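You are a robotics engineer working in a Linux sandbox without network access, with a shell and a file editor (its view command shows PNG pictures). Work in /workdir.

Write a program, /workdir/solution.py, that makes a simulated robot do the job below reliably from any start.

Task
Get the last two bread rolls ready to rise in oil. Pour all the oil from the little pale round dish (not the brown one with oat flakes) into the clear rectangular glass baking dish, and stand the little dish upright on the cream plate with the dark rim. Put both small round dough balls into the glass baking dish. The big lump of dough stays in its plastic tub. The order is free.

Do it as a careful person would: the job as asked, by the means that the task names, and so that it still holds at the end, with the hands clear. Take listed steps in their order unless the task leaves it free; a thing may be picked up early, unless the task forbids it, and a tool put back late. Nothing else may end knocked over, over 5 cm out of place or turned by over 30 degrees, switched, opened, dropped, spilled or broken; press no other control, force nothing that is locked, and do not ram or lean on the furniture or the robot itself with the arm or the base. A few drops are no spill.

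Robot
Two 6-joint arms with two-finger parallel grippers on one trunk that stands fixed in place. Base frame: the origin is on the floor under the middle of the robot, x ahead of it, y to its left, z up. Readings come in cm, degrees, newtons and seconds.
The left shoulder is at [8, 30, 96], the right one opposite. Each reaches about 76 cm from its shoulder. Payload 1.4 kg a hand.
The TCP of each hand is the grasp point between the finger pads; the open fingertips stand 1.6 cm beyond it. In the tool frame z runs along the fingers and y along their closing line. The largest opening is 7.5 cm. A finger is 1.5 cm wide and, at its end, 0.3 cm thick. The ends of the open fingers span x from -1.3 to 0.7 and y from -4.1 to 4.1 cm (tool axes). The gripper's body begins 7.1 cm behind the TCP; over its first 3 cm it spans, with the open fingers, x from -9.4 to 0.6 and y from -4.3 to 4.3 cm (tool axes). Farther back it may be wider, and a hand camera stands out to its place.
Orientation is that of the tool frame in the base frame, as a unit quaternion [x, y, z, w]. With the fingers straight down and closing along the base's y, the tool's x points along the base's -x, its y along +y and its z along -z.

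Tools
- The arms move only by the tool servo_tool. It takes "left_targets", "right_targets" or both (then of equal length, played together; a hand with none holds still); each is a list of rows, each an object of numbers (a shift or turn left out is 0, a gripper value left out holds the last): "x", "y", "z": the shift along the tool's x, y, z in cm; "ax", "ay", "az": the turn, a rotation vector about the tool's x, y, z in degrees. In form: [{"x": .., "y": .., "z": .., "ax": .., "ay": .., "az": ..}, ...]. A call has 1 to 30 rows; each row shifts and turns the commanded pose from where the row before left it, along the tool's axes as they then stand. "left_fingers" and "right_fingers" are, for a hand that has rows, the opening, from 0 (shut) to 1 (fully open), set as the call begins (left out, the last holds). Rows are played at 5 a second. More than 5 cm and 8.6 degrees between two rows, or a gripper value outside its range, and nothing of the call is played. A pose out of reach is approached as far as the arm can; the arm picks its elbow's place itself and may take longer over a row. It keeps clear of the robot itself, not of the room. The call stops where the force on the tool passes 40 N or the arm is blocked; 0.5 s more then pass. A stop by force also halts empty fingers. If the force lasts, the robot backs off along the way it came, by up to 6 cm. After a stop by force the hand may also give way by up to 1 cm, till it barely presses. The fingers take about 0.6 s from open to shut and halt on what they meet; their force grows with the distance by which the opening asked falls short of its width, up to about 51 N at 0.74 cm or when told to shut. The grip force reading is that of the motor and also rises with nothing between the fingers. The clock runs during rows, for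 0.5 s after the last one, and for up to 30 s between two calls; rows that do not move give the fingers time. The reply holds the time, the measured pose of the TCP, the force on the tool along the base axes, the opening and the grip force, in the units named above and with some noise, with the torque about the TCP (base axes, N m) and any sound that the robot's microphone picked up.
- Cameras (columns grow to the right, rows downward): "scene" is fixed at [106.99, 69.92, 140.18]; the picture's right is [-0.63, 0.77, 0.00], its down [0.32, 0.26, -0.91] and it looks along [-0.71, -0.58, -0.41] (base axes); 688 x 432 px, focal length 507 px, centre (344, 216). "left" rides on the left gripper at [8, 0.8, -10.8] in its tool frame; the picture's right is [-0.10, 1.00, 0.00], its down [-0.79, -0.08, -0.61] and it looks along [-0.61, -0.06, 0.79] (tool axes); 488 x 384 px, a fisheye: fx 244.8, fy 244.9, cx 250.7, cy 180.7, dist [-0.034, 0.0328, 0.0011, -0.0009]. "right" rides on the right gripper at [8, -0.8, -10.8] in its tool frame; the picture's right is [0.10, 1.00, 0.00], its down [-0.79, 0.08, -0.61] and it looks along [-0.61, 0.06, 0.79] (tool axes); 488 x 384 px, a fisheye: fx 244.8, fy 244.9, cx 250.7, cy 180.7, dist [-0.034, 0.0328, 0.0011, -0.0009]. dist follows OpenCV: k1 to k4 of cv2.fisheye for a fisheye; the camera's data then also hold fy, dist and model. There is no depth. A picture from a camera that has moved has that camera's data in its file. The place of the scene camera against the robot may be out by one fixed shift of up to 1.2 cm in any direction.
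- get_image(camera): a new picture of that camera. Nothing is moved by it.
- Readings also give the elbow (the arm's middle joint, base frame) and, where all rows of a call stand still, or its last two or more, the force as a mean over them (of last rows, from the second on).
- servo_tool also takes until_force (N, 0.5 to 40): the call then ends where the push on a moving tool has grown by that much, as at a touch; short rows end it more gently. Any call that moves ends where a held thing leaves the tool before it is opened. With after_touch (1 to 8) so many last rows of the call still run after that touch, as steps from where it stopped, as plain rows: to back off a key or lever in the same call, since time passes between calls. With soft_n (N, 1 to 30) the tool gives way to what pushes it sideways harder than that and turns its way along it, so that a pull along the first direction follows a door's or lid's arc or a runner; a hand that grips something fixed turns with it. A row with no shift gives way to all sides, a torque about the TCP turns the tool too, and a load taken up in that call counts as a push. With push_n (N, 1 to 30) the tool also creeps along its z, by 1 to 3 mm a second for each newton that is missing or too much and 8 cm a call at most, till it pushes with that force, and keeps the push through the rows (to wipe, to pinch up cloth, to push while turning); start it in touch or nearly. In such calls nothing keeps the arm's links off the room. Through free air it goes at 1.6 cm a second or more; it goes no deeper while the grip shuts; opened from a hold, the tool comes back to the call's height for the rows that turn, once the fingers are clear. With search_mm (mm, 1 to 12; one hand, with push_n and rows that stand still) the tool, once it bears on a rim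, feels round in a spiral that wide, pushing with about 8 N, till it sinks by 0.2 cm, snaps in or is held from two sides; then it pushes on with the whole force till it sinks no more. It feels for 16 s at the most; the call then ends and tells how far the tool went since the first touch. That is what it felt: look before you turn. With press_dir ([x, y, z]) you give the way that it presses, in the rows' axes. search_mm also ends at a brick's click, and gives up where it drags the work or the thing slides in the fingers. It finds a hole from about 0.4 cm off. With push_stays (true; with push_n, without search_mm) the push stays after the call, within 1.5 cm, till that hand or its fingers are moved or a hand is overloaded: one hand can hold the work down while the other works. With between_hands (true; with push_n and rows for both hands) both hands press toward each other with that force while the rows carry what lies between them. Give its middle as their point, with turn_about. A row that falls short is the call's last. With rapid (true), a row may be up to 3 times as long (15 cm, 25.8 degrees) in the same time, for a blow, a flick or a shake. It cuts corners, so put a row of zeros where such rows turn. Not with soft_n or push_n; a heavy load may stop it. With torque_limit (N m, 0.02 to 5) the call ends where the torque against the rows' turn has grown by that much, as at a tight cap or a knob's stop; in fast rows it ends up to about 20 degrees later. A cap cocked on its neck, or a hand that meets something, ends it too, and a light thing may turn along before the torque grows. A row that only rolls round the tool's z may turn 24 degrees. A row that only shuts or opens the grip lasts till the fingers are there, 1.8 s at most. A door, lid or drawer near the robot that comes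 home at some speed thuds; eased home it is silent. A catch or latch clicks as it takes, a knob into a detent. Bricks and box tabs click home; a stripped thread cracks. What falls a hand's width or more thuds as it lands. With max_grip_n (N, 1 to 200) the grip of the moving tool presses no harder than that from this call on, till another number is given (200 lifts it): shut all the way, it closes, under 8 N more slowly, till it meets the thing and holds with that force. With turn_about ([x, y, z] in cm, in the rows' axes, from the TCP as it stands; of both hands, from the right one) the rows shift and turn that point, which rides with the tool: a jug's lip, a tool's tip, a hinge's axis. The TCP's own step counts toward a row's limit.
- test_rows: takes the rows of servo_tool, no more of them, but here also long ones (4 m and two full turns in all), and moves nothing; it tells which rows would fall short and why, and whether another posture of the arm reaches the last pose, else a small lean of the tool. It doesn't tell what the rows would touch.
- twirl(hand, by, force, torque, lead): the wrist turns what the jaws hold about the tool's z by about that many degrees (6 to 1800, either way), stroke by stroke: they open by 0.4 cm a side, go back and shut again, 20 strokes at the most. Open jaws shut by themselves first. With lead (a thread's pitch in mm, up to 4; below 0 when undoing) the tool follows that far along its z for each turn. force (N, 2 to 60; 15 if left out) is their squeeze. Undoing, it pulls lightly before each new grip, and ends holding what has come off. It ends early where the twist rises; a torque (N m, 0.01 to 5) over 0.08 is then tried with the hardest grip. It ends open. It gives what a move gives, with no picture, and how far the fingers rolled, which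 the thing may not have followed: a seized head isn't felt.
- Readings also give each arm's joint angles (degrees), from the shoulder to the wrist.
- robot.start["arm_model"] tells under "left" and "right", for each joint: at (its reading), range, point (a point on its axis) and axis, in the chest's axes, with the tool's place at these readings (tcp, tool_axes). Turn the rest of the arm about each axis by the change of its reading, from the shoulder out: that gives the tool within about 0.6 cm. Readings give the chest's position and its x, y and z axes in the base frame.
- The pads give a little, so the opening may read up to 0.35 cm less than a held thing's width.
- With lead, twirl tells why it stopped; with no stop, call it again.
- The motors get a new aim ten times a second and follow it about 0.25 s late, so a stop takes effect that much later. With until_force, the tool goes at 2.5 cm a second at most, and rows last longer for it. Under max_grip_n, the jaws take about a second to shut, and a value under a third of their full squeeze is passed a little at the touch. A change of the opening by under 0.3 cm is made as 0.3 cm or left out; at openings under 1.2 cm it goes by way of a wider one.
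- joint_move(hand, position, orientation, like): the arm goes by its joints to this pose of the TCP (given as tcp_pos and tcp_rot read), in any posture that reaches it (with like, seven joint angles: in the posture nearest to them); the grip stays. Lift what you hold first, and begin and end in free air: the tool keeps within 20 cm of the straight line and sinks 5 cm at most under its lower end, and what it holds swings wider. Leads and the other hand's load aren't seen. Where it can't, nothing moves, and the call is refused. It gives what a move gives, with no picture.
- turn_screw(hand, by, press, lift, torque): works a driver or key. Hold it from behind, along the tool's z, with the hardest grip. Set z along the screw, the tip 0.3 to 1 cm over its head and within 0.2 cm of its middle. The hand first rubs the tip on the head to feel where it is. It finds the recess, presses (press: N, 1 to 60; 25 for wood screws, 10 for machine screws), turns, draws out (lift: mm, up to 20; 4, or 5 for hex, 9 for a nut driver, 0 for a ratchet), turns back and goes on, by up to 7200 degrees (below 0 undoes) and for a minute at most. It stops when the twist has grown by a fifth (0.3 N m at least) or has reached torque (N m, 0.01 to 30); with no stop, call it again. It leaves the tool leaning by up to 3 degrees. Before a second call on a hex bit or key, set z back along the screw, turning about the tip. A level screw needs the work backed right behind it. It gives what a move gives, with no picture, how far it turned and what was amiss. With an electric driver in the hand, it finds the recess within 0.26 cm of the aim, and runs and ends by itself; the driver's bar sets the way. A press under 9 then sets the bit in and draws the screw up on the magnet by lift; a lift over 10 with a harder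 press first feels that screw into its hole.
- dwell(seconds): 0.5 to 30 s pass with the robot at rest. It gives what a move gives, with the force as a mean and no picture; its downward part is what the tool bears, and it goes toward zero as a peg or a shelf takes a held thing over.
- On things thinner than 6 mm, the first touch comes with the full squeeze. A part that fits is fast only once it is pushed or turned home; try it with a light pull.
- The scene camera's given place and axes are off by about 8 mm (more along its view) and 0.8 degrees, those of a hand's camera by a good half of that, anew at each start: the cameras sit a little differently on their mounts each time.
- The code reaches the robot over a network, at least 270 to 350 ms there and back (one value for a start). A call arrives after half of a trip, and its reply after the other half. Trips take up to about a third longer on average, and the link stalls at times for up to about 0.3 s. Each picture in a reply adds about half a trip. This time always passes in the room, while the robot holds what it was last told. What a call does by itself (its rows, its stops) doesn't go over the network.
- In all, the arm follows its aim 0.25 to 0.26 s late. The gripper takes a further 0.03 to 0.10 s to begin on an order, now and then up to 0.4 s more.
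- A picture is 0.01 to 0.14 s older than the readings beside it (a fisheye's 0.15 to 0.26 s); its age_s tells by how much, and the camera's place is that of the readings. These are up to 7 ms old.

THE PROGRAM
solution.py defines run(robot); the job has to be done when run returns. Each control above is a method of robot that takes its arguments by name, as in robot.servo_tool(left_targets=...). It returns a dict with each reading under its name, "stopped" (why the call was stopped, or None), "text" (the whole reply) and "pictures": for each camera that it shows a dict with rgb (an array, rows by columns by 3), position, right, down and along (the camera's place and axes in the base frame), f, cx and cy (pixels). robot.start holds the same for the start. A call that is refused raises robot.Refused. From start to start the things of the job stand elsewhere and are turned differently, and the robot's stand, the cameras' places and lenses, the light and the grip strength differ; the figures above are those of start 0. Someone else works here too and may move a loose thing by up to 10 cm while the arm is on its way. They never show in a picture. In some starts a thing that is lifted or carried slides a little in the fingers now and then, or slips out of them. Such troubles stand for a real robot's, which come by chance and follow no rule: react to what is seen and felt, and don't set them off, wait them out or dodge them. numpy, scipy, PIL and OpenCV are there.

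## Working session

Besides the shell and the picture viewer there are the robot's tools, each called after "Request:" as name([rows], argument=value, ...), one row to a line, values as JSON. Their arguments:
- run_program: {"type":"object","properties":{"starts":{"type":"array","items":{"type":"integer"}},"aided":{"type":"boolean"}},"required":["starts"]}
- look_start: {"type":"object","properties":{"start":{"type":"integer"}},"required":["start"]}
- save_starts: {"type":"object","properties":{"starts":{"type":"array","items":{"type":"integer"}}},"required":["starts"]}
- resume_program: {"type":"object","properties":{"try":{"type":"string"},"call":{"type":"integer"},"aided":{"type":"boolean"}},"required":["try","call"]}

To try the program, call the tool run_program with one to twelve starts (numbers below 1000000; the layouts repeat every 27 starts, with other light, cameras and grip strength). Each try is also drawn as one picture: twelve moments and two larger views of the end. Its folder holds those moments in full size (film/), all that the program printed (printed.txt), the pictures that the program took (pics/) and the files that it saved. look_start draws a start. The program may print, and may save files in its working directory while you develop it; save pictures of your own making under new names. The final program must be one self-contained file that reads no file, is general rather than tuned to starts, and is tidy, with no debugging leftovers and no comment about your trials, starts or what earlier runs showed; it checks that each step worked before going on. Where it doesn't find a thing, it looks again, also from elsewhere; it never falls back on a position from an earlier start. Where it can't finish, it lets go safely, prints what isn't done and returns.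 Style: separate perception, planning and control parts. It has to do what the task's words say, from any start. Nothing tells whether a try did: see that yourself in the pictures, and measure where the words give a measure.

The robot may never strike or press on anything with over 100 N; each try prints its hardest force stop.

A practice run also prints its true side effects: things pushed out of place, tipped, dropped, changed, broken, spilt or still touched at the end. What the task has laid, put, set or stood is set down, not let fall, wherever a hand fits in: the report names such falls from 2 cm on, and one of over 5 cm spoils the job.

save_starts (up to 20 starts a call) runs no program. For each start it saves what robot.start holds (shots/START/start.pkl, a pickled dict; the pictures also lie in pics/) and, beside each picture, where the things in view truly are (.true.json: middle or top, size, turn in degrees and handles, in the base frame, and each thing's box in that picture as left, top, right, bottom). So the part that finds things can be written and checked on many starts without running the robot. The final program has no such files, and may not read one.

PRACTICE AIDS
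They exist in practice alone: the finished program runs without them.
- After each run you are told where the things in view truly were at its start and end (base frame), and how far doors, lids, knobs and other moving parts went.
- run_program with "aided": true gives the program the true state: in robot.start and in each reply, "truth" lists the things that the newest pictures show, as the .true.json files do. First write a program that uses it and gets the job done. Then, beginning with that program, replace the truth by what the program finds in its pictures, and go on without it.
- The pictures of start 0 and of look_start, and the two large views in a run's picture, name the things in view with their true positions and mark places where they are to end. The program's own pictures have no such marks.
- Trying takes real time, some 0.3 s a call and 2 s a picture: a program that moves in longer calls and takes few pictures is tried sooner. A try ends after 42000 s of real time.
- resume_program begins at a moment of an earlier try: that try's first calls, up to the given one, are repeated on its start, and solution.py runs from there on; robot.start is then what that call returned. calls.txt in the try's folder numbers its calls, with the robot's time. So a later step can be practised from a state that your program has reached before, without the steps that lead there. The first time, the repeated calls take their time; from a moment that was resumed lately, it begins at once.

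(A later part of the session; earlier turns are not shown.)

Request:
run_program(starts=[0,22], aided=true)

```text
start 0: the program ran to its end; ended at 382 s after 201 calls; force stops 0; side effects: dough ball on the floor; picture: runs/012_start0/film.png
truly, at the start (base frame, cm): oil dish middle [36.1, 9.3, 91.5], turned -84.0 degrees; glass baking dish middle [51.0, 30.0, 92.7], turned 0.0 degrees; side plate middle [57.0, 5.0, 90.9], turned -90.0 degrees; dough ball middle [55.9, 51.1, 91.5]; glass dish top [51.0, 30.0, 90.5], turned 0.0 degrees; dough ball middle [43.0, 50.9, 91.5]; middle bench cupboard drawer middle [55.0, 40.0, 77.9], slid to 0.0 (shut 0.0, open 47.5)
truly, at the end (base frame, cm): oil dish middle [57.1, 4.8, 91.9], turned -124.0 degrees; glass baking dish middle [51.0, 30.0, 92.7], turned 0.0 degrees; side plate middle [57.0, 5.0, 90.9], turned -90.0 degrees; dough ball middle [53.5, 50.2, 91.3]; glass dish top [51.0, 30.0, 90.5], turned 0.0 degrees; middle bench cupboard drawer middle [55.0, 40.0, 77.9], slid to 0.0 (shut 0.0, open 47.5)
truly, parts that move: middle bench cupboard drawer slides from 0 (shut) to 475 (open) mm: 0 at the start, 0 to 0 on the way, 0 at the end; right bench cupboard drawer slides from 0 (shut) to 475 (open) mm: 0 at the start, 0 to 0 on the way, 0 at the end; kitchen scale tare button slides from 0 (shut) to 2 (open) mm: -0 at the start, -0 to -0 on the way, -0 at the end
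the dough ball has slipped out; looking again
stopped in row 7 (left hand): the held thing left the tool; the commanded pose is now the measured one; looking again
the dough ball has moved; looking again
stopped in row 2 (left hand): the held thing left the tool; the commanded pose is now the measured one; looking again
the dough ball has moved; looking again
stopped in row 4 (left hand): the held thing left the tool; the commanded pose is now the measured one; looking again
the dough ball has moved; looking again
stopped in row 6 (left hand): the held thing left the tool; the commanded pose is now the measured one; looking again
Not done: only 0 of the 2 dough balls are in the glass dish

start 22: the program ran to its end; ended at 441 s after 228 calls; force stops 0; side effects: none; picture: runs/012_start22/film.png
truly, at the start (base frame, cm): oil dish middle [44.1, -7.0, 91.5], turned 20.0 degrees; glass baking dish middle [50.3, 23.2, 92.7], turned 4.0 degrees; side plate middle [62.0, -5.0, 90.9], turned -90.0 degrees; dough ball middle [60.9, 41.1, 91.5]; glass dish top [50.3, 23.2, 90.5], turned 4.0 degrees; dough ball middle [48.0, 40.9, 91.5]; right bench cupboard drawer middle [60.0, -30.0, 77.9], slid to 0.0 (shut 0.0, open 47.5)
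truly, at the end (base frame, cm): oil dish middle [62.3, -5.1, 91.9], turned 39.0 degrees; glass baking dish middle [50.3, 23.2, 92.7], turned 4.0 degrees; side plate middle [62.0, -5.0, 90.9], turned -90.0 degrees; dough ball middle [57.0, 24.2, 92.1]; glass dish top [50.3, 23.2, 90.5], turned 4.0 degrees; dough ball middle [47.9, 41.0, 91.6]
truly, parts that move: right bench cupboard drawer slides from 0 (shut) to 475 (open) mm: 0 at the start, 0 to 0 on the way, 0 at the end; middle bench cupboard drawer slides from 0 (shut) to 475 (open) mm: 0 at the start, 0 to 0 on the way, 0 at the end; kitchen scale tare button slides from 0 (shut) to 2 (open) mm: -0 at the start, -0 to -0 on the way, -0 at the end
the dough ball does not sit well in the fingers; looking again
the dough ball does not sit well in the fingers; looking again
the dough ball is not where it was; looking again
the dough ball does not sit well in the fingers; looking again
the dough ball does not sit well in the fingers; looking again
the dough ball is not where it was; looking again
the dough ball is not where it was; looking again
the dough ball is not where it was; looking again
Not done: only 0 of the 2 dough balls are in the glass dish
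```

```bash
cd /workdir; cut -c1-235 runs/012_start0/dbg.txt | head -190
```

```text
  left t=3.5 aim [ 28.  46. 112.] lag [-0.04 -0.03 -0.06] [0.2 0.1 0.3] open 7.49 F [-0.1, -0.8, -1.1] 
  right t=5.5 aim [ 28. -46. 112.] lag [-0.06 -0.15 -0.2 ] [-0.3  0.4  0.3] open 7.49 F [1.0, 0.5, 0.0] 
PIC #3 scene _run_code.do_oil.search dough [43.0, 50.9, 91.5]|dough [55.9, 51.1, 91.5]|glass [51.0, 30.0, 92.7]|oil d [36.1, 9.3, 91.5]|side  [57.0, 5.0, 90.9]
detect plate scene [('0.87*', [57.3, 5.1, 0.0]), ('0.87', [57.3, 5.1, 0.0]), ('0.87', [57.3, 5.1, 0.0]), ('0.32c', [76.1, -32.3, 0.0])]
  left t=11.7 aim [ 49.15   9.01 109.  ] lag [0.06 0.13 0.22] [-0.1 -0.4  0.2] open 7.49 F [-8.0, 4.5, -6.8] 
PIC #5 left do_oil.search.look_down_on dough [43.0, 50.9, 91.5]|dough [55.9, 51.1, 91.5]|glass [51.0, 30.0, 92.7]|oil d [36.1, 9.3, 91.5]|side  [57.0, 5.0, 90.9]
detect plate hand [('0.87*', [57.9, 5.4, 0.0]), ('0.87', [57.9, 5.4, 0.0]), ('0.87', [57.9, 5.4, 0.0]), ('0.37c', [70.3, -7.9, 0.0])] [ 3.44 -0.6 ] [56.89  5.63 90.46]
PIC #6 scene do_oil.search.anchor dough [43.0, 50.9, 91.5]|dough [55.9, 51.1, 91.5]|glass [51.0, 30.0, 92.7]|oil d [36.1, 9.3, 91.5]|side  [57.0, 5.0, 90.9]
detect plate scene [('0.88*', [57.3, 5.1, 0.0]), ('0.88', [57.3, 5.1, 0.0])]
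scene error [-0.05  0.08 -0.05 -0.13 -0.09 -0.01]
PIC #7 scene _run_code.do_oil.search dough [43.0, 50.9, 91.5]|dough [55.9, 51.1, 91.5]|glass [51.0, 30.0, 92.7]|oil d [36.1, 9.3, 91.5]|side  [57.0, 5.0, 90.9]
detect oil dish scene [('0.75*', [36.8, 9.2, 0.0]), ('0.75', [36.8, 9.2, 0.0]), ('0.68*', [79.1, -33.8, 0.0]), ('0.38', [73.7, -40.2, 0.0])]
  left t=17.6 aim [ 29.34  14.24 109.  ] lag [ 0.32 -0.1  -0.15] [-0.1 -0.4 -0.4] open 7.49 F [-0.6, 0.7, -1.1] 
PIC #9 left do_oil.search.look_down_on dough [43.0, 50.9, 91.5]|dough [55.9, 51.1, 91.5]|glass [51.0, 30.0, 92.7]|oil d [36.1, 9.3, 91.5]|side  [57.0, 5.0, 90.9]
detect oil dish hand [('0.89*', [36.5, 10.5, 0.0]), ('0.48*', [44.8, 8.8, 0.0]), ('0.38', [55.4, 13.1, 0.0]), ('0.36c', [41.9, 15.7, 0.0])] [ 2.5  -1.33] [35.79 10.83 92.24]
PIC #10 scene do_oil.search.anchor dough [43.0, 50.9, 91.5]|dough [55.9, 51.1, 91.5]|glass [51.0, 30.0, 92.7]|oil d [36.1, 9.3, 91.5]|side  [57.0, 5.0, 90.9]
detect oil dish scene [('0.82*', [36.8, 9.2, 0.0]), ('0.82', [36.8, 9.2, 0.0])]
scene error [ 0.05  0.09 -0.16 -0.19  0.14  0.03]
PIC #11 scene _run_code.do_oil.glance dough [43.0, 50.9, 91.5]|dough [55.9, 51.1, 91.5]|glass [51.0, 30.0, 92.7]|oil d [36.1, 9.3, 91.5]|side  [57.0, 5.0, 90.9]
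detect glass dish scene [('0.71*', [50.9, 30.4, 0.3]), ('0.71', [51.0, 30.4, 0.2]), ('0.40', [51.1, -21.3, -89.0])]
detect plate scene [('0.86*', [57.6, 5.9, 0.0]), ('0.86', [57.6, 5.9, 0.0]), ('0.85', [57.6, 5.9, 0.0])]
ratings {('left', -1): 14.0, ('left', 1): 14.1, ('right', -1): -inf, ('right', 1): -inf}
  left t=28.0 aim [32.28 14.18 98.75] lag [-0.02  0.05  0.3 ] [-0.2  0.  -0.2] open 2.61 F [0.8, 0.1, 3.0] 
PIC #13 left do_oil.pick_bowl.spot dough [43.0, 50.9, 91.5]|dough [55.9, 51.1, 91.5]|glass [51.0, 30.0, 92.7]|oil d [36.1, 9.3, 91.5]|side  [57.0, 5.0, 90.9]
detect oil dish hand [('0.82*', [36.9, 10.5, 0.0]), ('0.82', [36.9, 10.5, 0.0])] [-1.06 -1.36] [37.02 10.62 92.08]
PIC #14 scene do_oil.pick_bowl.anchor dough [43.0, 50.9, 91.5]|dough [55.9, 51.1, 91.5]|glass [51.0, 30.0, 92.7]|oil d [36.1, 9.3, 91.5]|side  [57.0, 5.0, 90.9]
detect oil dish scene [('0.81*', [36.7, 9.8, 0.0]), ('0.81', [36.7, 9.8, 0.0])]
scene error [ 0.1   0.12 -0.18 -0.26  0.24  0.07]
PIC #15 scene do_oil.pick_bowl.glance dough [43.0, 50.9, 91.5]|dough [55.9, 51.1, 91.5]|glass [51.0, 30.0, 92.7]|oil d [36.1, 9.3, 91.5]|side  [57.0, 5.0, 90.9]
detect glass dish scene [('0.70*', [51.1, 30.6, 0.2]), ('0.70', [51.1, 30.7, 0.2]), ('0.70', [51.1, 30.7, 0.2])]
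detect plate scene [('0.84*', [57.6, 6.3, 0.0]), ('0.84', [57.6, 6.3, 0.0]), ('0.84', [57.6, 6.3, 0.0])]
  left t=32.7 aim [33.36 13.72 94.63] lag [-0.05 -0.07  0.24] [-0.4  0.1 -0.2] open 2.61 F [-1.9, 1.9, -0.3] 
PIC #17 left _run_code.do_oil.pick_bowl dough [43.0, 50.9, 91.5]|dough [55.9, 51.1, 91.5]|glass [51.0, 30.0, 92.7]|oil d [36.1, 9.3, 91.5]|side  [57.0, 5.0, 90.9]
bowl in hand 0.72 [-0.08 -0.11 -0.14  0.87  0.93]
  left t=35.5 aim [33.91 13.19 91.96] lag [-0.02 -0.13  0.24] [-0.6  0.1 -0.3] open 2.61 F [-0.3, -1.2, 1.6] 
PIC #19 left _run_code.do_oil.pick_bowl dough [43.0, 50.9, 91.5]|dough [55.9, 51.1, 91.5]|glass [51.0, 30.0, 92.7]|oil d [36.1, 9.3, 91.5]|side  [57.0, 5.0, 90.9]
bowl in hand 0.64 [ 0.01 -0.06 -0.11  2.81  2.23]
  left t=38.0 aim [33.91 13.19 91.96] lag [ 0.03 -0.13  0.21] [-0.6 -0.2 -0.3] open 0.86 F [0.3, -1.0, 1.8] 
PIC #21 left do_oil.pick_bowl.watch_bowl dough [43.0, 50.9, 91.5]|dough [55.9, 51.1, 91.5]|glass [51.0, 30.0, 92.7]|oil d [36.0, 9.2, 91.6] tilt 2|side  [57.0, 5.0, 90.9]
bowl in hand 0.71 [-0.03 -0.05  0.04  2.32  2.86]
  left t=40.3 aim [33.86 13.2  93.76] lag [-0.25  0.05 -0.83] [ 0.4  1.7 -0.5] open 0.86 F [1.2, 0.1, -3.5] 
  left t=41.7 aim [34.14 13.01 94.8 ] lag [-0.52  0.32 -1.03] [ 1.1  2.3 -0.4] open 0.86 F [0.2, 0.9, -3.2] 
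PIC #24 left do_oil.pick_bowl.watch_bowl dough [43.0, 50.9, 91.5]|dough [55.9, 51.1, 91.5]|glass [51.0, 30.0, 92.7]|oil d [35.7, 9.6, 93.3] tilt 5|side  [57.0, 5.0, 90.9]
bowl in hand 0.81 [ 0.01  0.   -0.04  0.41 -0.95]
  left t=45.6 aim [ 34.41  12.75 101.3 ] lag [-0.37  0.17 -1.04] [ 1.   2.4 -0.4] open 0.86 F [0.3, 0.8, -3.4] 
PIC #26 left do_oil.pick_bowl.watch_bowl dough [43.0, 50.9, 91.5]|dough [55.9, 51.1, 91.5]|glass [51.0, 30.0, 92.7]|oil d [36.1, 9.1, 99.9] tilt 6|side  [57.0, 5.0, 90.9]
bowl in hand 0.80 [ 0.03  0.01 -0.07  0.18 -1.01]
PIC #27 scene do_oil.pour.glance dough [43.0, 50.9, 91.5]|dough [55.9, 51.1, 91.5]|glass [51.0, 30.0, 92.7]|oil d [36.1, 9.1, 99.9] tilt 6|side  [57.0, 5.0, 90.9]
detect glass dish scene [('0.68*', [51.0, 30.6, -0.0]), ('0.68', [51.0, 30.6, -0.0]), ('0.68', [51.0, 30.6, 0.0])]
detect plate scene [('0.84*', [57.6, 6.3, 0.0]), ('0.84', [57.6, 6.3, 0.0]), ('0.84', [57.6, 6.3, 0.0])]
pour [ 49.03  30.61  40.83   0.83 -95.  ] 9.173302425761241
  left t=52.6 aim [ 43.55  36.72 100.27] lag [-0.94 -0.19 -1.13] [-0.1  2.8 -0.2] open 0.86 F [-2.5, -1.7, -2.7] 
PIC #29 left do_oil.pour.watch_bowl dough [43.0, 50.9, 91.5]|dough [55.9, 51.1, 91.5]|glass [51.0, 30.0, 92.7]|oil d [44.9, 33.7, 99.4] tilt 6|side  [57.0, 5.0, 90.9]
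bowl in hand 0.74 [ 0.01 -0.   -0.    0.59 -1.45]
PIC #30 scene do_oil.pour.glance dough [43.0, 50.9, 91.5]|dough [55.9, 51.1, 91.5]|glass [51.0, 30.0, 92.7]|oil d [44.9, 33.7, 99.4] tilt 6|side  [57.0, 5.0, 90.9]
detect glass dish scene [('0.65*', [51.0, 30.7, -0.4]), ('0.65', [51.0, 30.6, -0.2]), ('0.65', [51.0, 30.6, -0.3])]
detect plate scene [('0.86*', [57.6, 6.2, 0.0]), ('0.86', [57.6, 6.2, 0.0]), ('0.86', [57.6, 6.2, 0.0])]
  left t=67.0 aim [ 47.97  27.97 105.33] lag [-0.13  0.25 -0.07] [-0.1  0.2  0.7] open 0.82 F [-2.3, 2.0, 2.8] 
PIC #34 left do_oil.pour.watch_bowl dough [43.0, 50.9, 91.5]|dough [55.9, 51.1, 91.5]|glass [51.0, 30.0, 92.7]|oil d [47.2, 30.7, 103.1] tilt 112|side  [57.0, 5.0, 90.9]
bowl in hand 0.75 [ 0.05 -0.01  0.01  0.48 -0.93]
  left t=76.3 aim [ 43.55  36.72 100.27] lag [-0.35  0.01 -0.67] [ 0.7  2.  -0.5] open 0.82 F [2.9, -0.8, 0.3] 
PIC #36 left do_oil.stand_bowl_on_plate.watch_bowl dough [43.0, 50.9, 91.5]|dough [55.9, 51.1, 91.5]|glass [51.0, 30.0, 92.7]|oil d [45.5, 33.9, 99.8] tilt 7|side  [57.0, 5.0, 90.9]
bowl in hand 0.75 [ 0.01  0.01  0.04  0.86 -1.23]
PIC #37 scene do_oil.stand_bowl_on_plate.glance dough [43.0, 50.9, 91.5]|dough [55.9, 51.1, 91.5]|glass [51.0, 30.0, 92.7]|oil d [45.5, 33.9, 99.8] tilt 7|side  [57.0, 5.0, 90.9]
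detect glass dish scene [('0.64*', [51.1, 30.7, -0.3]), ('0.64', [51.1, 30.7, -0.3]), ('0.64', [51.1, 30.7, -0.3])]
detect plate scene [('0.85*', [57.6, 6.2, 0.0]), ('0.85', [57.6, 6.2, 0.0]), ('0.85', [57.6, 6.2, 0.0])]
  left t=82.0 aim [ 56.93   9.37 100.67] lag [-0.3   0.41 -0.5 ] [1.  0.8 0.5] open 0.82 F [-6.8, 3.4, -2.7] 
PIC #39 scene do_oil.stand_bowl_on_plate.glance dough [43.0, 50.9, 91.5]|dough [55.9, 51.1, 91.5]|glass [51.0, 30.0, 92.7]|oil d [56.9, 5.6, 100.1] tilt 7|side  [57.0, 5.0, 90.9]
detect glass dish scene [('0.70*', [51.1, 30.7, -0.4]), ('0.70', [51.1, 30.7, -0.4]), ('0.70', [51.1, 30.7, -0.4])]
detect plate scene [('0.83*', [57.6, 6.3, 0.0]), ('0.83', [57.6, 6.3, 0.0]), ('0.83', [57.6, 6.3, 0.0])]
  left t=85.0 aim [56.93  9.37 96.37] lag [-0.32  0.24 -0.07] [0.7 1.1 0.1] open 0.82 F [-3.6, 1.8, 1.0] 
PIC #41 left do_oil.stand_bowl_on_plate.spot dough [43.0, 50.9, 91.5]|dough [55.9, 51.1, 91.5]|glass [51.0, 30.0, 92.7]|oil d [56.9, 5.5, 96.3] tilt 7|side  [57.0, 5.0, 90.9]
detect plate hand [('0.76*', [57.8, 5.2, 0.0]), ('0.76', [57.8, 5.2, 0.0])] [ 3.1  -0.17] [57.59  5.17 90.37]
bowl in hand 0.78 [ 0.09  0.01 -0.09  0.44 -1.17]
  left t=89.5 aim [56.94  8.85 91.53] lag [-0.14  0.14  0.59] [ 0.6 -0.3 -0.3] open 0.82 F [-0.1, 0.5, 3.3] 
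  left t=90.9 aim [56.76  8.95 90.87] lag [ 0.13 -0.02  1.21] [ 0.2 -1.7 -0.3] open 0.82 F [-5.0, 1.4, 1.0] 
  left t=92.3 aim [56.49  9.11 90.24] lag [ 0.47 -0.21  1.8 ] [-0.7 -3.  -0.1] open 0.82 F [-5.5, 1.9, 1.6] 
  left t=93.8 aim [56.49  9.11 90.24] lag [ 0.28 -0.15  1.17] [-0.3 -1.8 -0.1] open 2.61 F [-5.3, 2.7, 1.5] 
  left t=96.6 aim [56.55 10.15 98.6 ] lag [-0.   -0.05 -1.04] [0.4 0.7 0.1] open 2.61 F [-0.6, -0.1, -2.9] 
  left t=100.1 aim [ 47.91   9.91 109.  ] lag [0.09 0.24 0.03] [ 0.  -0.2  0.3] open 7.49 F [-4.3, 2.0, -3.6] 
PIC #48 left do_oil.check_bowl.look_down_on dough [43.0, 50.9, 91.5]|dough [55.9, 51.1, 91.5]|glass [51.0, 30.0, 92.7]|oil d [57.1, 4.8, 91.9]|side  [57.0, 5.0, 90.9]
detect plate hand [('0.89*', [57.8, 5.4, 0.0]), ('0.89', [57.8, 5.4, 0.0]), ('0.89', [57.8, 5.5, 0.0])] [ 3.21 -0.67] [56.86  5.65 90.41]
detect oil dish hand [('0.83*', [57.7, 4.8, 0.0]), ('0.83', [57.7, 4.8, 0.0]), ('0.34c', [66.0, -4.4, 0.0])] [ 1.8  -2.02] [57.2   5.38 91.85]
  left t=106.3 aim [ 28.  46. 112.] lag [ 0.19 -0.05 -0.18] [ 0.   0.1 -0.1] open 7.49 F [-0.1, -2.0, -2.8] 
PIC #50 scene _run_code.do_balls.glance dough [43.0, 50.9, 91.5]|dough [55.9, 51.1, 91.5]|glass [51.0, 30.0, 92.7]|oil d [57.1, 4.8, 91.9]|side  [57.0, 5.0, 90.9]
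detect glass dish scene [('0.72*', [51.0, 30.7, -0.4]), ('0.72', [51.0, 30.7, -0.4]), ('0.72', [51.0, 30.7, -0.4])]
detect plate scene [('0.84*', [57.6, 6.3, 0.0]), ('0.84', [57.6, 6.3, 0.0]), ('0.84', [57.6, 6.3, 0.0])]
PIC #51 scene _run_code.do_balls.search dough [43.0, 50.9, 91.5]|dough [55.9, 51.1, 91.5]|glass [51.0, 30.0, 92.7]|oil d [57.1, 4.8, 91.9]|side  [57.0, 5.0, 90.9]
detect dough ball scene [('0.81*', [56.4, 51.7, 0.0]), ('0.73*', [43.5, 51.6, 0.0]), ('0.50c', [61.4, 26.8, 0.0]), ('0.50c', [54.5, 4.4, 0.0])]
  left t=110.5 aim [ 35.73  47.15 109.  ] lag [-0.07 -0.02  0.04] [-0.4 -0.3 -0.5] open 7.49 F [-6.1, -2.7, -5.0] 
PIC #53 left do_balls.search.look_down_on dough [43.0, 50.9, 91.5]|dough [55.9, 51.1, 91.5]|glass [51.0, 30.0, 92.7]|oil d [57.1, 4.8, 91.9]|side  [57.0, 5.0, 90.9]
detect dough ball hand [('0.85*', [41.7, 49.3, 0.0]), ('0.66*', [54.7, 50.6, 0.0]), ('0.47', [44.4, 34.8, 0.0]), ('0.43c', [58.7, 35.7, 0.0])] [-0.2  -0.41] [41.74 49.45 91.28]
PIC #54 scene do_balls.search.anchor dough [43.0, 50.9, 91.5]|dough [55.9, 51.1, 91.5]|glass [51.0, 30.0, 92.7]|oil d [57.1, 4.8, 91.9]|side  [57.0, 5.0, 90.9]
detect dough ball scene [('0.74*', [43.5, 51.7, 0.0]), ('0.29c', [47.8, 43.8, 0.0])]
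scene error [ 0.01  0.04  0.5  -0.25  0.18 -0.1 ]
ball pick [45. 20.  0.] room 2.5 lift -0.0 margin 35.2
ball pick [-45.   5. -90.] room 3.6 lift 0.2 margin -72.6
  left t=115.1 aim [ 41.62  49.15 100.14] lag [-0.04 -0.07  0.52] [-0.2 -0.6 -0.4] open 6.79 F [-5.0, -1.8, -1.9] 
PIC #56 left do_balls.pick_ball.spot dough [43.0, 50.9, 91.5]|dough [55.9, 51.1, 91.5]|glass [51.0, 30.0, 92.7]|oil d [57.1, 4.8, 91.9]|side  [57.0, 5.0, 90.9]
detect dough ball hand [('0.84*', [42.3, 49.4, 0.0])] [-1.99 -2.39] [42.6  49.79 91.2 ]
detect dough ball hand [('0.84*', [42.3, 49.5, 0.0]), ('0.84*', [54.4, 49.6, 0.0]), ('0.46c', [56.3, 35.8, 0.0]), ('0.39c', [50.9, 43.4, 0.0])] [-1.81 -1.91] [42.58 49.76 91.24]
PIC #57 scene do_balls.pick_ball.anchor dough [43.0, 50.9, 91.5]|dough [55.9, 51.1, 91.5]|glass [51.0, 30.0, 92.7]|oil d [57.1, 4.8, 91.9]|side  [57.0, 5.0, 90.9]
detect dough ball scene [('0.74*', [43.2, 51.2, 0.0]), ('0.26c', [46.9, 43.3, 0.0])]
scene error [-0.08 -0.04  2.11 -0.26  0.09 -0.32]
PIC #58 scene do_balls.pick_ball.glance dough [43.0, 50.9, 91.5]|dough [55.9, 51.1, 91.5]|glass [51.0, 30.0, 92.7]|oil d [57.1, 4.8, 91.9]|side  [57.0, 5.0, 90.9]
detect glass dish scene [('0.62*', [50.9, 30.2, 0.9]), ('0.62', [50.9, 30.2, 0.9]), ('0.62', [50.9, 30.2, 0.8])]
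detect plate scene [('0.79*', [57.1, 6.0, 0.0]), ('0.79', [57.1, 6.1, 0.0]), ('0.79', [57.1, 6.1, 0.0])]
ball pick [30. 20.  0.] room 2.1 lift -0.0 margin 38.9
  left t=120.6 aim [42.54 49.7  95.07] lag [0.14 0.04 0.44] [ 0.5 -0.4  0.4] open 6.79 F [3.3, 1.9, 2.8] 
PIC #60 left do_balls.pick_ball.spot dough [43.0, 50.9, 91.5]|dough [55.9, 51.1, 91.5]|glass [51.0, 30.0, 92.7]|oil d [57.1, 4.8, 91.9]|side  [57.0, 5.0, 90.9]
detect dough ball hand [('0.70*', [42.6, 49.6, 0.0])] [-3.41 -4.35] [42.82 49.92 91.07]
  left t=123.2 aim [42.59 49.71 92.03] lag [ 0.18 -0.05  0.64] [ 0.3 -0.3  0.1] open 6.79 F [1.6, -0.2, 2.0] 
  left t=125.7 aim [42.54 49.81 89.32] lag [ 0.21 -0.13  2.05] [ 0.2 -0.2 -0.1] open 6.79 F [-0.8, 0.1, 0.0] stopped in row 8 (left hand): the force on the tool changed by as much as was asked; the commanded pose now lies on the row's 
PIC #63 left _run_code.do_balls.pick_ball dough [43.0, 50.9, 91.5]|dough [55.9, 51.1, 91.5]|glass [51.0, 30.0, 92.7]|oil d [57.1, 4.8, 91.9]|side  [57.0, 5.0, 90.9]
  left t=130.0 aim [42.75 49.68 91.37] lag [-0.09  0.02  0.05] [-0.1  0.2  0. ] open 3.71 F [-1.3, -1.1, 0.1] 
PIC #65 left _run_code.do_balls.pick_ball dough [43.0, 50.9, 91.6]|dough [55.9, 51.1, 91.5]|glass [51.0, 30.0, 92.7]|oil d [57.1, 4.8, 91.9]|side  [57.0, 5.0, 90.9]
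  left t=132.7 aim [42.75 49.68 93.37] lag [-0.17 -0.08 -0.67] [-0.5  0.8 -0.1] open 3.71 F [-0.9, -1.1, -2.1] 
PIC #67 left _run_code.do_balls.pick_ball dough [42.9, 50.9, 92.7]|dough [55.9, 51.1, 91.5]|glass [51.0, 30.0, 92.7]|oil d [57.1, 4.8, 91.9]|side  [57.0, 5.0, 90.9]
ball place [55.89 30.25 92.25] room 5.2 lift 0.0 margin 28.7 tipped 0
  left t=138.8 aim [55.7  30.25 99.42] lag [0.05 0.3  0.6 ] [-0.3 -0.8  0.5] open 3.31 F [-5.8, -0.2, -1.5] 
PIC #69 scene do_balls.lay_ball_in_glass.glance dough [55.9, 51.1, 91.5]|dough [56.1, 30.5, 99.9]|glass [51.0, 30.0, 92.7]|oil d [57.1, 4.8, 91.9]|side  [57.0, 5.0, 90.9]
detect glass dish scene [('0.52*', [50.2, 29.5, 0.2]), ('0.52', [50.2, 29.5, 0.2]), ('0.29', [57.3, 21.8, -93.1])]
detect plate scene [('0.79*', [57.1, 6.0, 0.0]), ('0.79', [57.1, 6.0, 0.0]), ('0.79', [57.1, 6.1, 0.0])]
MISHAP the dough ball has slipped out
  left t=146.3 aim [ 28.  46. 112.] lag [ 0.09  0.32 -0.14] [-0.2  0.7  0.1] open 3.31 F [3.4, 0.7, 0.0] 
PIC #72 scene _run_code.do_balls.glance dough [28.4, 47.2, 112.1]|dough [55.9, 51.1, 91.5]|glass [51.0, 30.0, 92.7]|oil d [57.1, 4.8, 91.9]|side  [57.0, 5.0, 90.9]
detect glass dish scene [('0.62*', [50.7, 30.2, 0.4]), ('0.62', [50.7, 30.2, 0.4]), ('0.33', [55.8, 21.7, -85.8])]
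detect plate scene [('0.81*', [57.1, 6.0, 0.0]), ('0.81', [57.1, 6.0, 0.0]), ('0.81', [57.1, 6.0, 0.0])]
PIC #73 scene _run_code.do_balls.search dough [28.4, 47.2, 112.1]|dough [55.9, 51.1, 91.5]|glass [51.0, 30.0, 92.7]|oil d [57.1, 4.8, 91.9]|side  [57.0, 5.0, 90.9]
detect dough ball scene [('0.83*', [55.5, 50.4, 0.0]), ('0.49c', [54.1, 3.9, 0.0]), ('0.47c', [56.5, 2.1, 0.0]), ('0.46c', [61.3, 26.0, 0.0])]
  left t=151.1 aim [ 47.17  46.97 109.  ] lag [-0.38  0.08  0.61] [-0.1 -0.4 -0.4] open 7.49 F [4.5, 3.5, 4.8] 
PIC #75 left do_balls.search.look_down_on dough [15.5, 50.8, 1.6]|dough [55.9, 51.1, 91.5]|glass [51.0, 30.0, 92.7]|oil d [57.1, 4.8, 91.9]|side  [57.0, 5.0, 90.9]
detect dough ball hand [('0.81*', [53.8, 50.5, 0.0]), ('0.44c', [71.3, 37.4, 0.0]), ('0.37c', [64.5, 67.7, 0.0]), ('0.35c', [58.8, 36.4, 0.0])] [-1.37  2.87] [54.21 49.59 91.73]
PIC #76 scene do_balls.search.anchor dough [55.9, 51.1, 91.5]|glass [51.0, 30.0, 92.7]|oil d [57.1, 4.8, 91.9]|side  [57.0, 5.0, 90.9]
detect dough ball scene [('0.81*', [55.5, 50.4, 0.0]), ('0.29', [52.4, 54.5, 0.0])]
scene error [ 0.02 -0.13  2.2  -0.27  0.07 -0.55]
ball pick [ 0. 20.  0.] room 2.1 lift -0.0 margin 24.0
ball pick [-45.   5. -90.] room 5.8 lift 0.2 margin -80.9
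  left t=155.1 aim [ 53.61  50.41 100.14] lag [-0.56 -0.27 -0.51] [-1.   1.7 -0.5] open 6.79 F [-7.5, -3.2, -3.6] 
PIC #78 left do_balls.pick_ball.spot dough [55.9, 51.1, 91.5]|glass [51.0, 30.0, 92.7]|oil d [57.1, 4.8, 91.9]|side  [57.0, 5.0, 90.9]
detect dough ball hand [('0.80*', [54.7, 50.5, 0.0]), ('0.22c', [51.4, 53.7, 0.0])] [-1.01  3.07] [54.84 50.   91.39]
detect dough ball hand [('0.80*', [54.5, 50.4, 0.0]), ('0.46c', [69.9, 36.4, 0.0]), ('0.34c', [63.4, 66.2, 0.0]), ('0.30c', [55.5, 38.3, 0.0])] [-1.61  2.82] [54.75 49.99 91.48]
PIC #79 scene do_balls.pick_ball.anchor dough [55.9, 51.1, 91.5]|glass [51.0, 30.0, 92.7]|oil d [57.1, 4.8, 91.9]|side  [57.0, 5.0, 90.9]
detect dough ball scene [('0.83*', [55.2, 50.4, 0.0]), ('0.30', [52.1, 54.5, 0.0])]
scene error [ 0.08 -0.17  2.2  -0.28  0.06 -0.68]
PIC #80 scene do_balls.pick_ball.glance dough [55.9, 51.1, 91.5]|glass [51.0, 30.0, 92.7]|oil d [57.1, 4.8, 91.9]|side  [57.0, 5.0, 90.9]
detect glass dish scene [('0.61*', [50.4, 30.1, 0.9]), ('0.61', [50.4, 30.1, 0.8]), ('0.61', [50.4, 30.1, 0.9])]
detect plate scene [('0.79*', [56.9, 6.2, 0.0]), ('0.79', [57.0, 6.2, 0.0]), ('0.79', [56.9, 6.2, 0.0])]
ball pick [ 0. 20.  0.] room 2.1 lift -0.0 margin 16.9
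  left t=159.4 aim [55.23 50.2  96.29] lag [-0.28  0.03  0.65] [-0.4 -0.3 -0.2] open 6.79 F [-6.0, -1.5, -0.5] 
  left t=161.2 aim [54.95 49.9  95.13] lag [-0.4   0.11 -0.38] [-0.7  0.7 -0. ] open 6.79 F [-11.5, -4.5, -4.9] 
PIC #83 left do_balls.pick_ball.spot dough [55.9, 51.1, 91.5]|glass [51.0, 30.0, 92.7]|oil d [57.1, 4.8, 91.9]|side  [57.0, 5.0, 90.9]
detect dough ball hand [('0.77*', [55.5, 50.1, 0.0]), ('0.77', [55.4, 50.1, 0.0])] [-0.75  1.02] [55.59 50.03 91.64]
  left t=163.7 aim [55.81 49.85 93.41] lag [-0.25  0.14  0.21] [-0.3  0.2 -0.1] open 6.79 F [-5.6, -1.3, -1.0] 
  left t=165.2 aim [55.67 49.82 92.82] lag [-0.28  0.13 -0.07] [-0.3  0.4 -0.1] open 6.79 F [9.6, 3.1, 2.6] 
  left t=166.6 aim [55.7  49.83 90.6 ] lag [-0.28  0.12  2.13] [ 0.2 -0.6 -0.1] open 6.79 F [-0.4, 0.2, 0.7] stopped in row 2 (left hand): the force on the tool changed by as much as was asked; the commanded pose now lies on the row's 
PIC #87 left _run_code.do_balls.pick_ball dough [55.9, 51.1, 91.5]|glass [51.0, 30.0, 92.7]|oil d [57.1, 4.8, 91.9]|side  [57.0, 5.0, 90.9]
  left t=169.9 aim [55.42 49.95 92.73] lag [0.12 0.01 0.01] [ 0.4 -0.5 -0.1] open 4.21 F [4.7, 1.9, 1.0] 
PIC #89 left _run_code.do_balls.pick_ball dough [55.9, 51.1, 91.5]|glass [51.0, 30.0, 92.7]|oil d [57.1, 4.8, 91.9]|side  [57.0, 5.0, 90.9]
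  left t=172.6 aim [55.42 49.95 94.73] lag [-0.26 -0.12 -1.11] [-0.2  0.6 -0.1] open 3.28 F [-6.3, -3.2, -2.6] stopped in row 7 (left hand): the held thing left the tool; the commanded pose is now the measured one
MISHAP stopped in row 7 (left hand): the held thing left the tool; the commanded pose is now the measured one
  left t=179.1 aim [ 28.  46. 112.] lag [ 0.16 -0.09 -0.95] [-0.9  1.2  0.1] open 3.24 F [0.4, -0.7, -5.3] 
PIC #93 scene _run_code.do_balls.glance dough [55.1, 50.7, 91.5]|glass [51.0, 30.0, 92.7]|oil d [57.1, 4.8, 91.9]|side  [57.0, 5.0, 90.9]
detect glass dish scene [('0.64*', [50.3, 30.2, 0.9]), ('0.64', [50.3, 30.2, 0.9]), ('0.64', [50.3, 30.2, 1.0])]
detect plate scene [('0.78*', [56.9, 6.2, 0.0]), ('0.78', [56.9, 6.2, 0.0]), ('0.78', [56.9, 6.2, 0.0])]
PIC #94 scene _run_code.do_balls.search dough [55.1, 50.7, 91.5]|glass [51.0, 30.0, 92.7]|oil d [57.1, 4.8, 91.9]|side  [57.0, 5.0, 90.9]
detect dough ball scene [('0.69*', [54.3, 50.1, 0.0]), ('0.50c', [53.9, 4.2, 0.0]), ('0.50c', [56.2, 2.3, 0.0]), ('0.46c', [61.7, -4.5, 0.0])]
  left t=183.8 aim [ 46.04  46.68 109.  ] lag [-0.31 -0.1   0.36] [-0.1 -0.1 -0.1] open 7.49 F [-6.2, -3.0, -5.0] 
PIC #96 left do_balls.search.look_down_on dough [55.1, 50.7, 91.5]|glass [51.0, 30.0, 92.7]|oil d [57.1, 4.8, 91.9]|side  [57.0, 5.0, 90.9]
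detect dough ball hand [('0.76*', [52.6, 49.6, 0.0]), ('0.42c', [71.0, 37.7, 0.0]), ('0.41c', [54.1, 38.2, 0.0]), ('0.35c', [62.3, 43.1, 0.0])] [-2.41  1.26] [53.35 49.25 91.76]
PIC #97 scene do_balls.search.anchor dough [55.1, 50.7, 91.5]|glass [51.0, 30.0, 92.7]|oil d [57.1, 4.8, 91.9]|side  [57.0, 5.0, 90.9]
detect dough ball scene [('0.71*', [54.4, 50.2, 0.0]), ('0.31', [52.5, 42.6, 0.0])]
scene error [ 0.11 -0.21  2.34 -0.28  0.05 -0.8 ]
ball pick [-30.  20.   0.] room 2.2 lift -0.0 margin 23.7
ball pick [-45.   5. -90.] room 5.0 lift 0.2 margin -79.2
  left t=188.1 aim [ 52.43  49.66 100.14] lag [ 0.03 -0.31  0.55] [ 0.2 -0.2  0.1] open 6.79 F [-5.8, -2.1, -1.7] 
PIC #99 left do_balls.pick_ball.spot dough [55.1, 50.7, 91.5]|glass [51.0, 30.0, 92.7]|oil d [57.1, 4.8, 91.9]|side  [57.0, 5.0, 90.9]
detect dough ball hand [('0.71*', [52.5, 49.2, 0.0]), ('0.29c', [49.2, 43.3, 0.0])] [-3.37 -3.8 ] [53.05 49.79 90.93]
detect dough ball hand [('0.71*', [52.5, 49.2, 0.0]), ('0.42c', [55.0, 36.7, 0.0]), ('0.41c', [62.4, 37.4, 0.0]), ('0.20c', [41.4, 41.8, 0.0])] [-2.95 -3.54] [52.93 49.81 91.09]
PIC #100 scene do_balls.pick_ball.anchor dough [55.1, 50.7, 91.5]|glass [51.0, 30.0, 92.7]|oil d [57.1, 4.8, 91.9]|side  [57.0, 5.0, 90.9]
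detect dough ball scene [('0.69*', [54.1, 50.1, 0.0]), ('0.33c', [54.0, 42.7, 0.0])]
scene error [ 0.13 -0.25  2.7  -0.3   0.04 -0.9 ]
PIC #101 scene do_balls.pick_ball.glance dough [55.1, 50.7, 91.5]|glass [51.0, 30.0, 92.7]|oil d [57.1, 4.8, 91.9]|side  [57.0, 5.0, 90.9]
detect glass dish scene [('0.58*', [49.9, 30.2, -0.6]), ('0.58', [49.9, 30.2, -0.5]), ('0.58', [49.9, 30.2, -0.6])]
detect plate scene [('0.78*', [56.7, 6.3, 0.0]), ('0.78', [56.7, 6.3, 0.0]), ('0.78', [56.7, 6.3, 0.0])]
ball pick [45. 20.  0.] room 2.4 lift -0.0 margin 18.9
  left t=202.3 aim [52.94 49.93 94.77] lag [0.32 0.06 1.02] [ 0.6 -2.  -0.6] open 6.79 F [-14.4, -4.3, -4.2] 
  left t=204.0 aim [52.65 49.55 94.31] lag [0.21 0.12 0.08] [-0.1 -0.4 -0.3] open 6.79 F [6.2, 2.8, 1.8] 
PIC #105 left do_balls.pick_ball.spot dough [55.1, 50.7, 91.5]|glass [51.0, 30.0, 92.7]|oil d [57.1, 4.8, 91.9]|side  [57.0, 5.0, 90.9]
detect dough ball hand [('0.67*', [55.2, 49.4, 0.0]), ('0.33', [53.1, 45.5, 0.0])] [-1.79  1.  ] [55.26 49.32 91.85]
```

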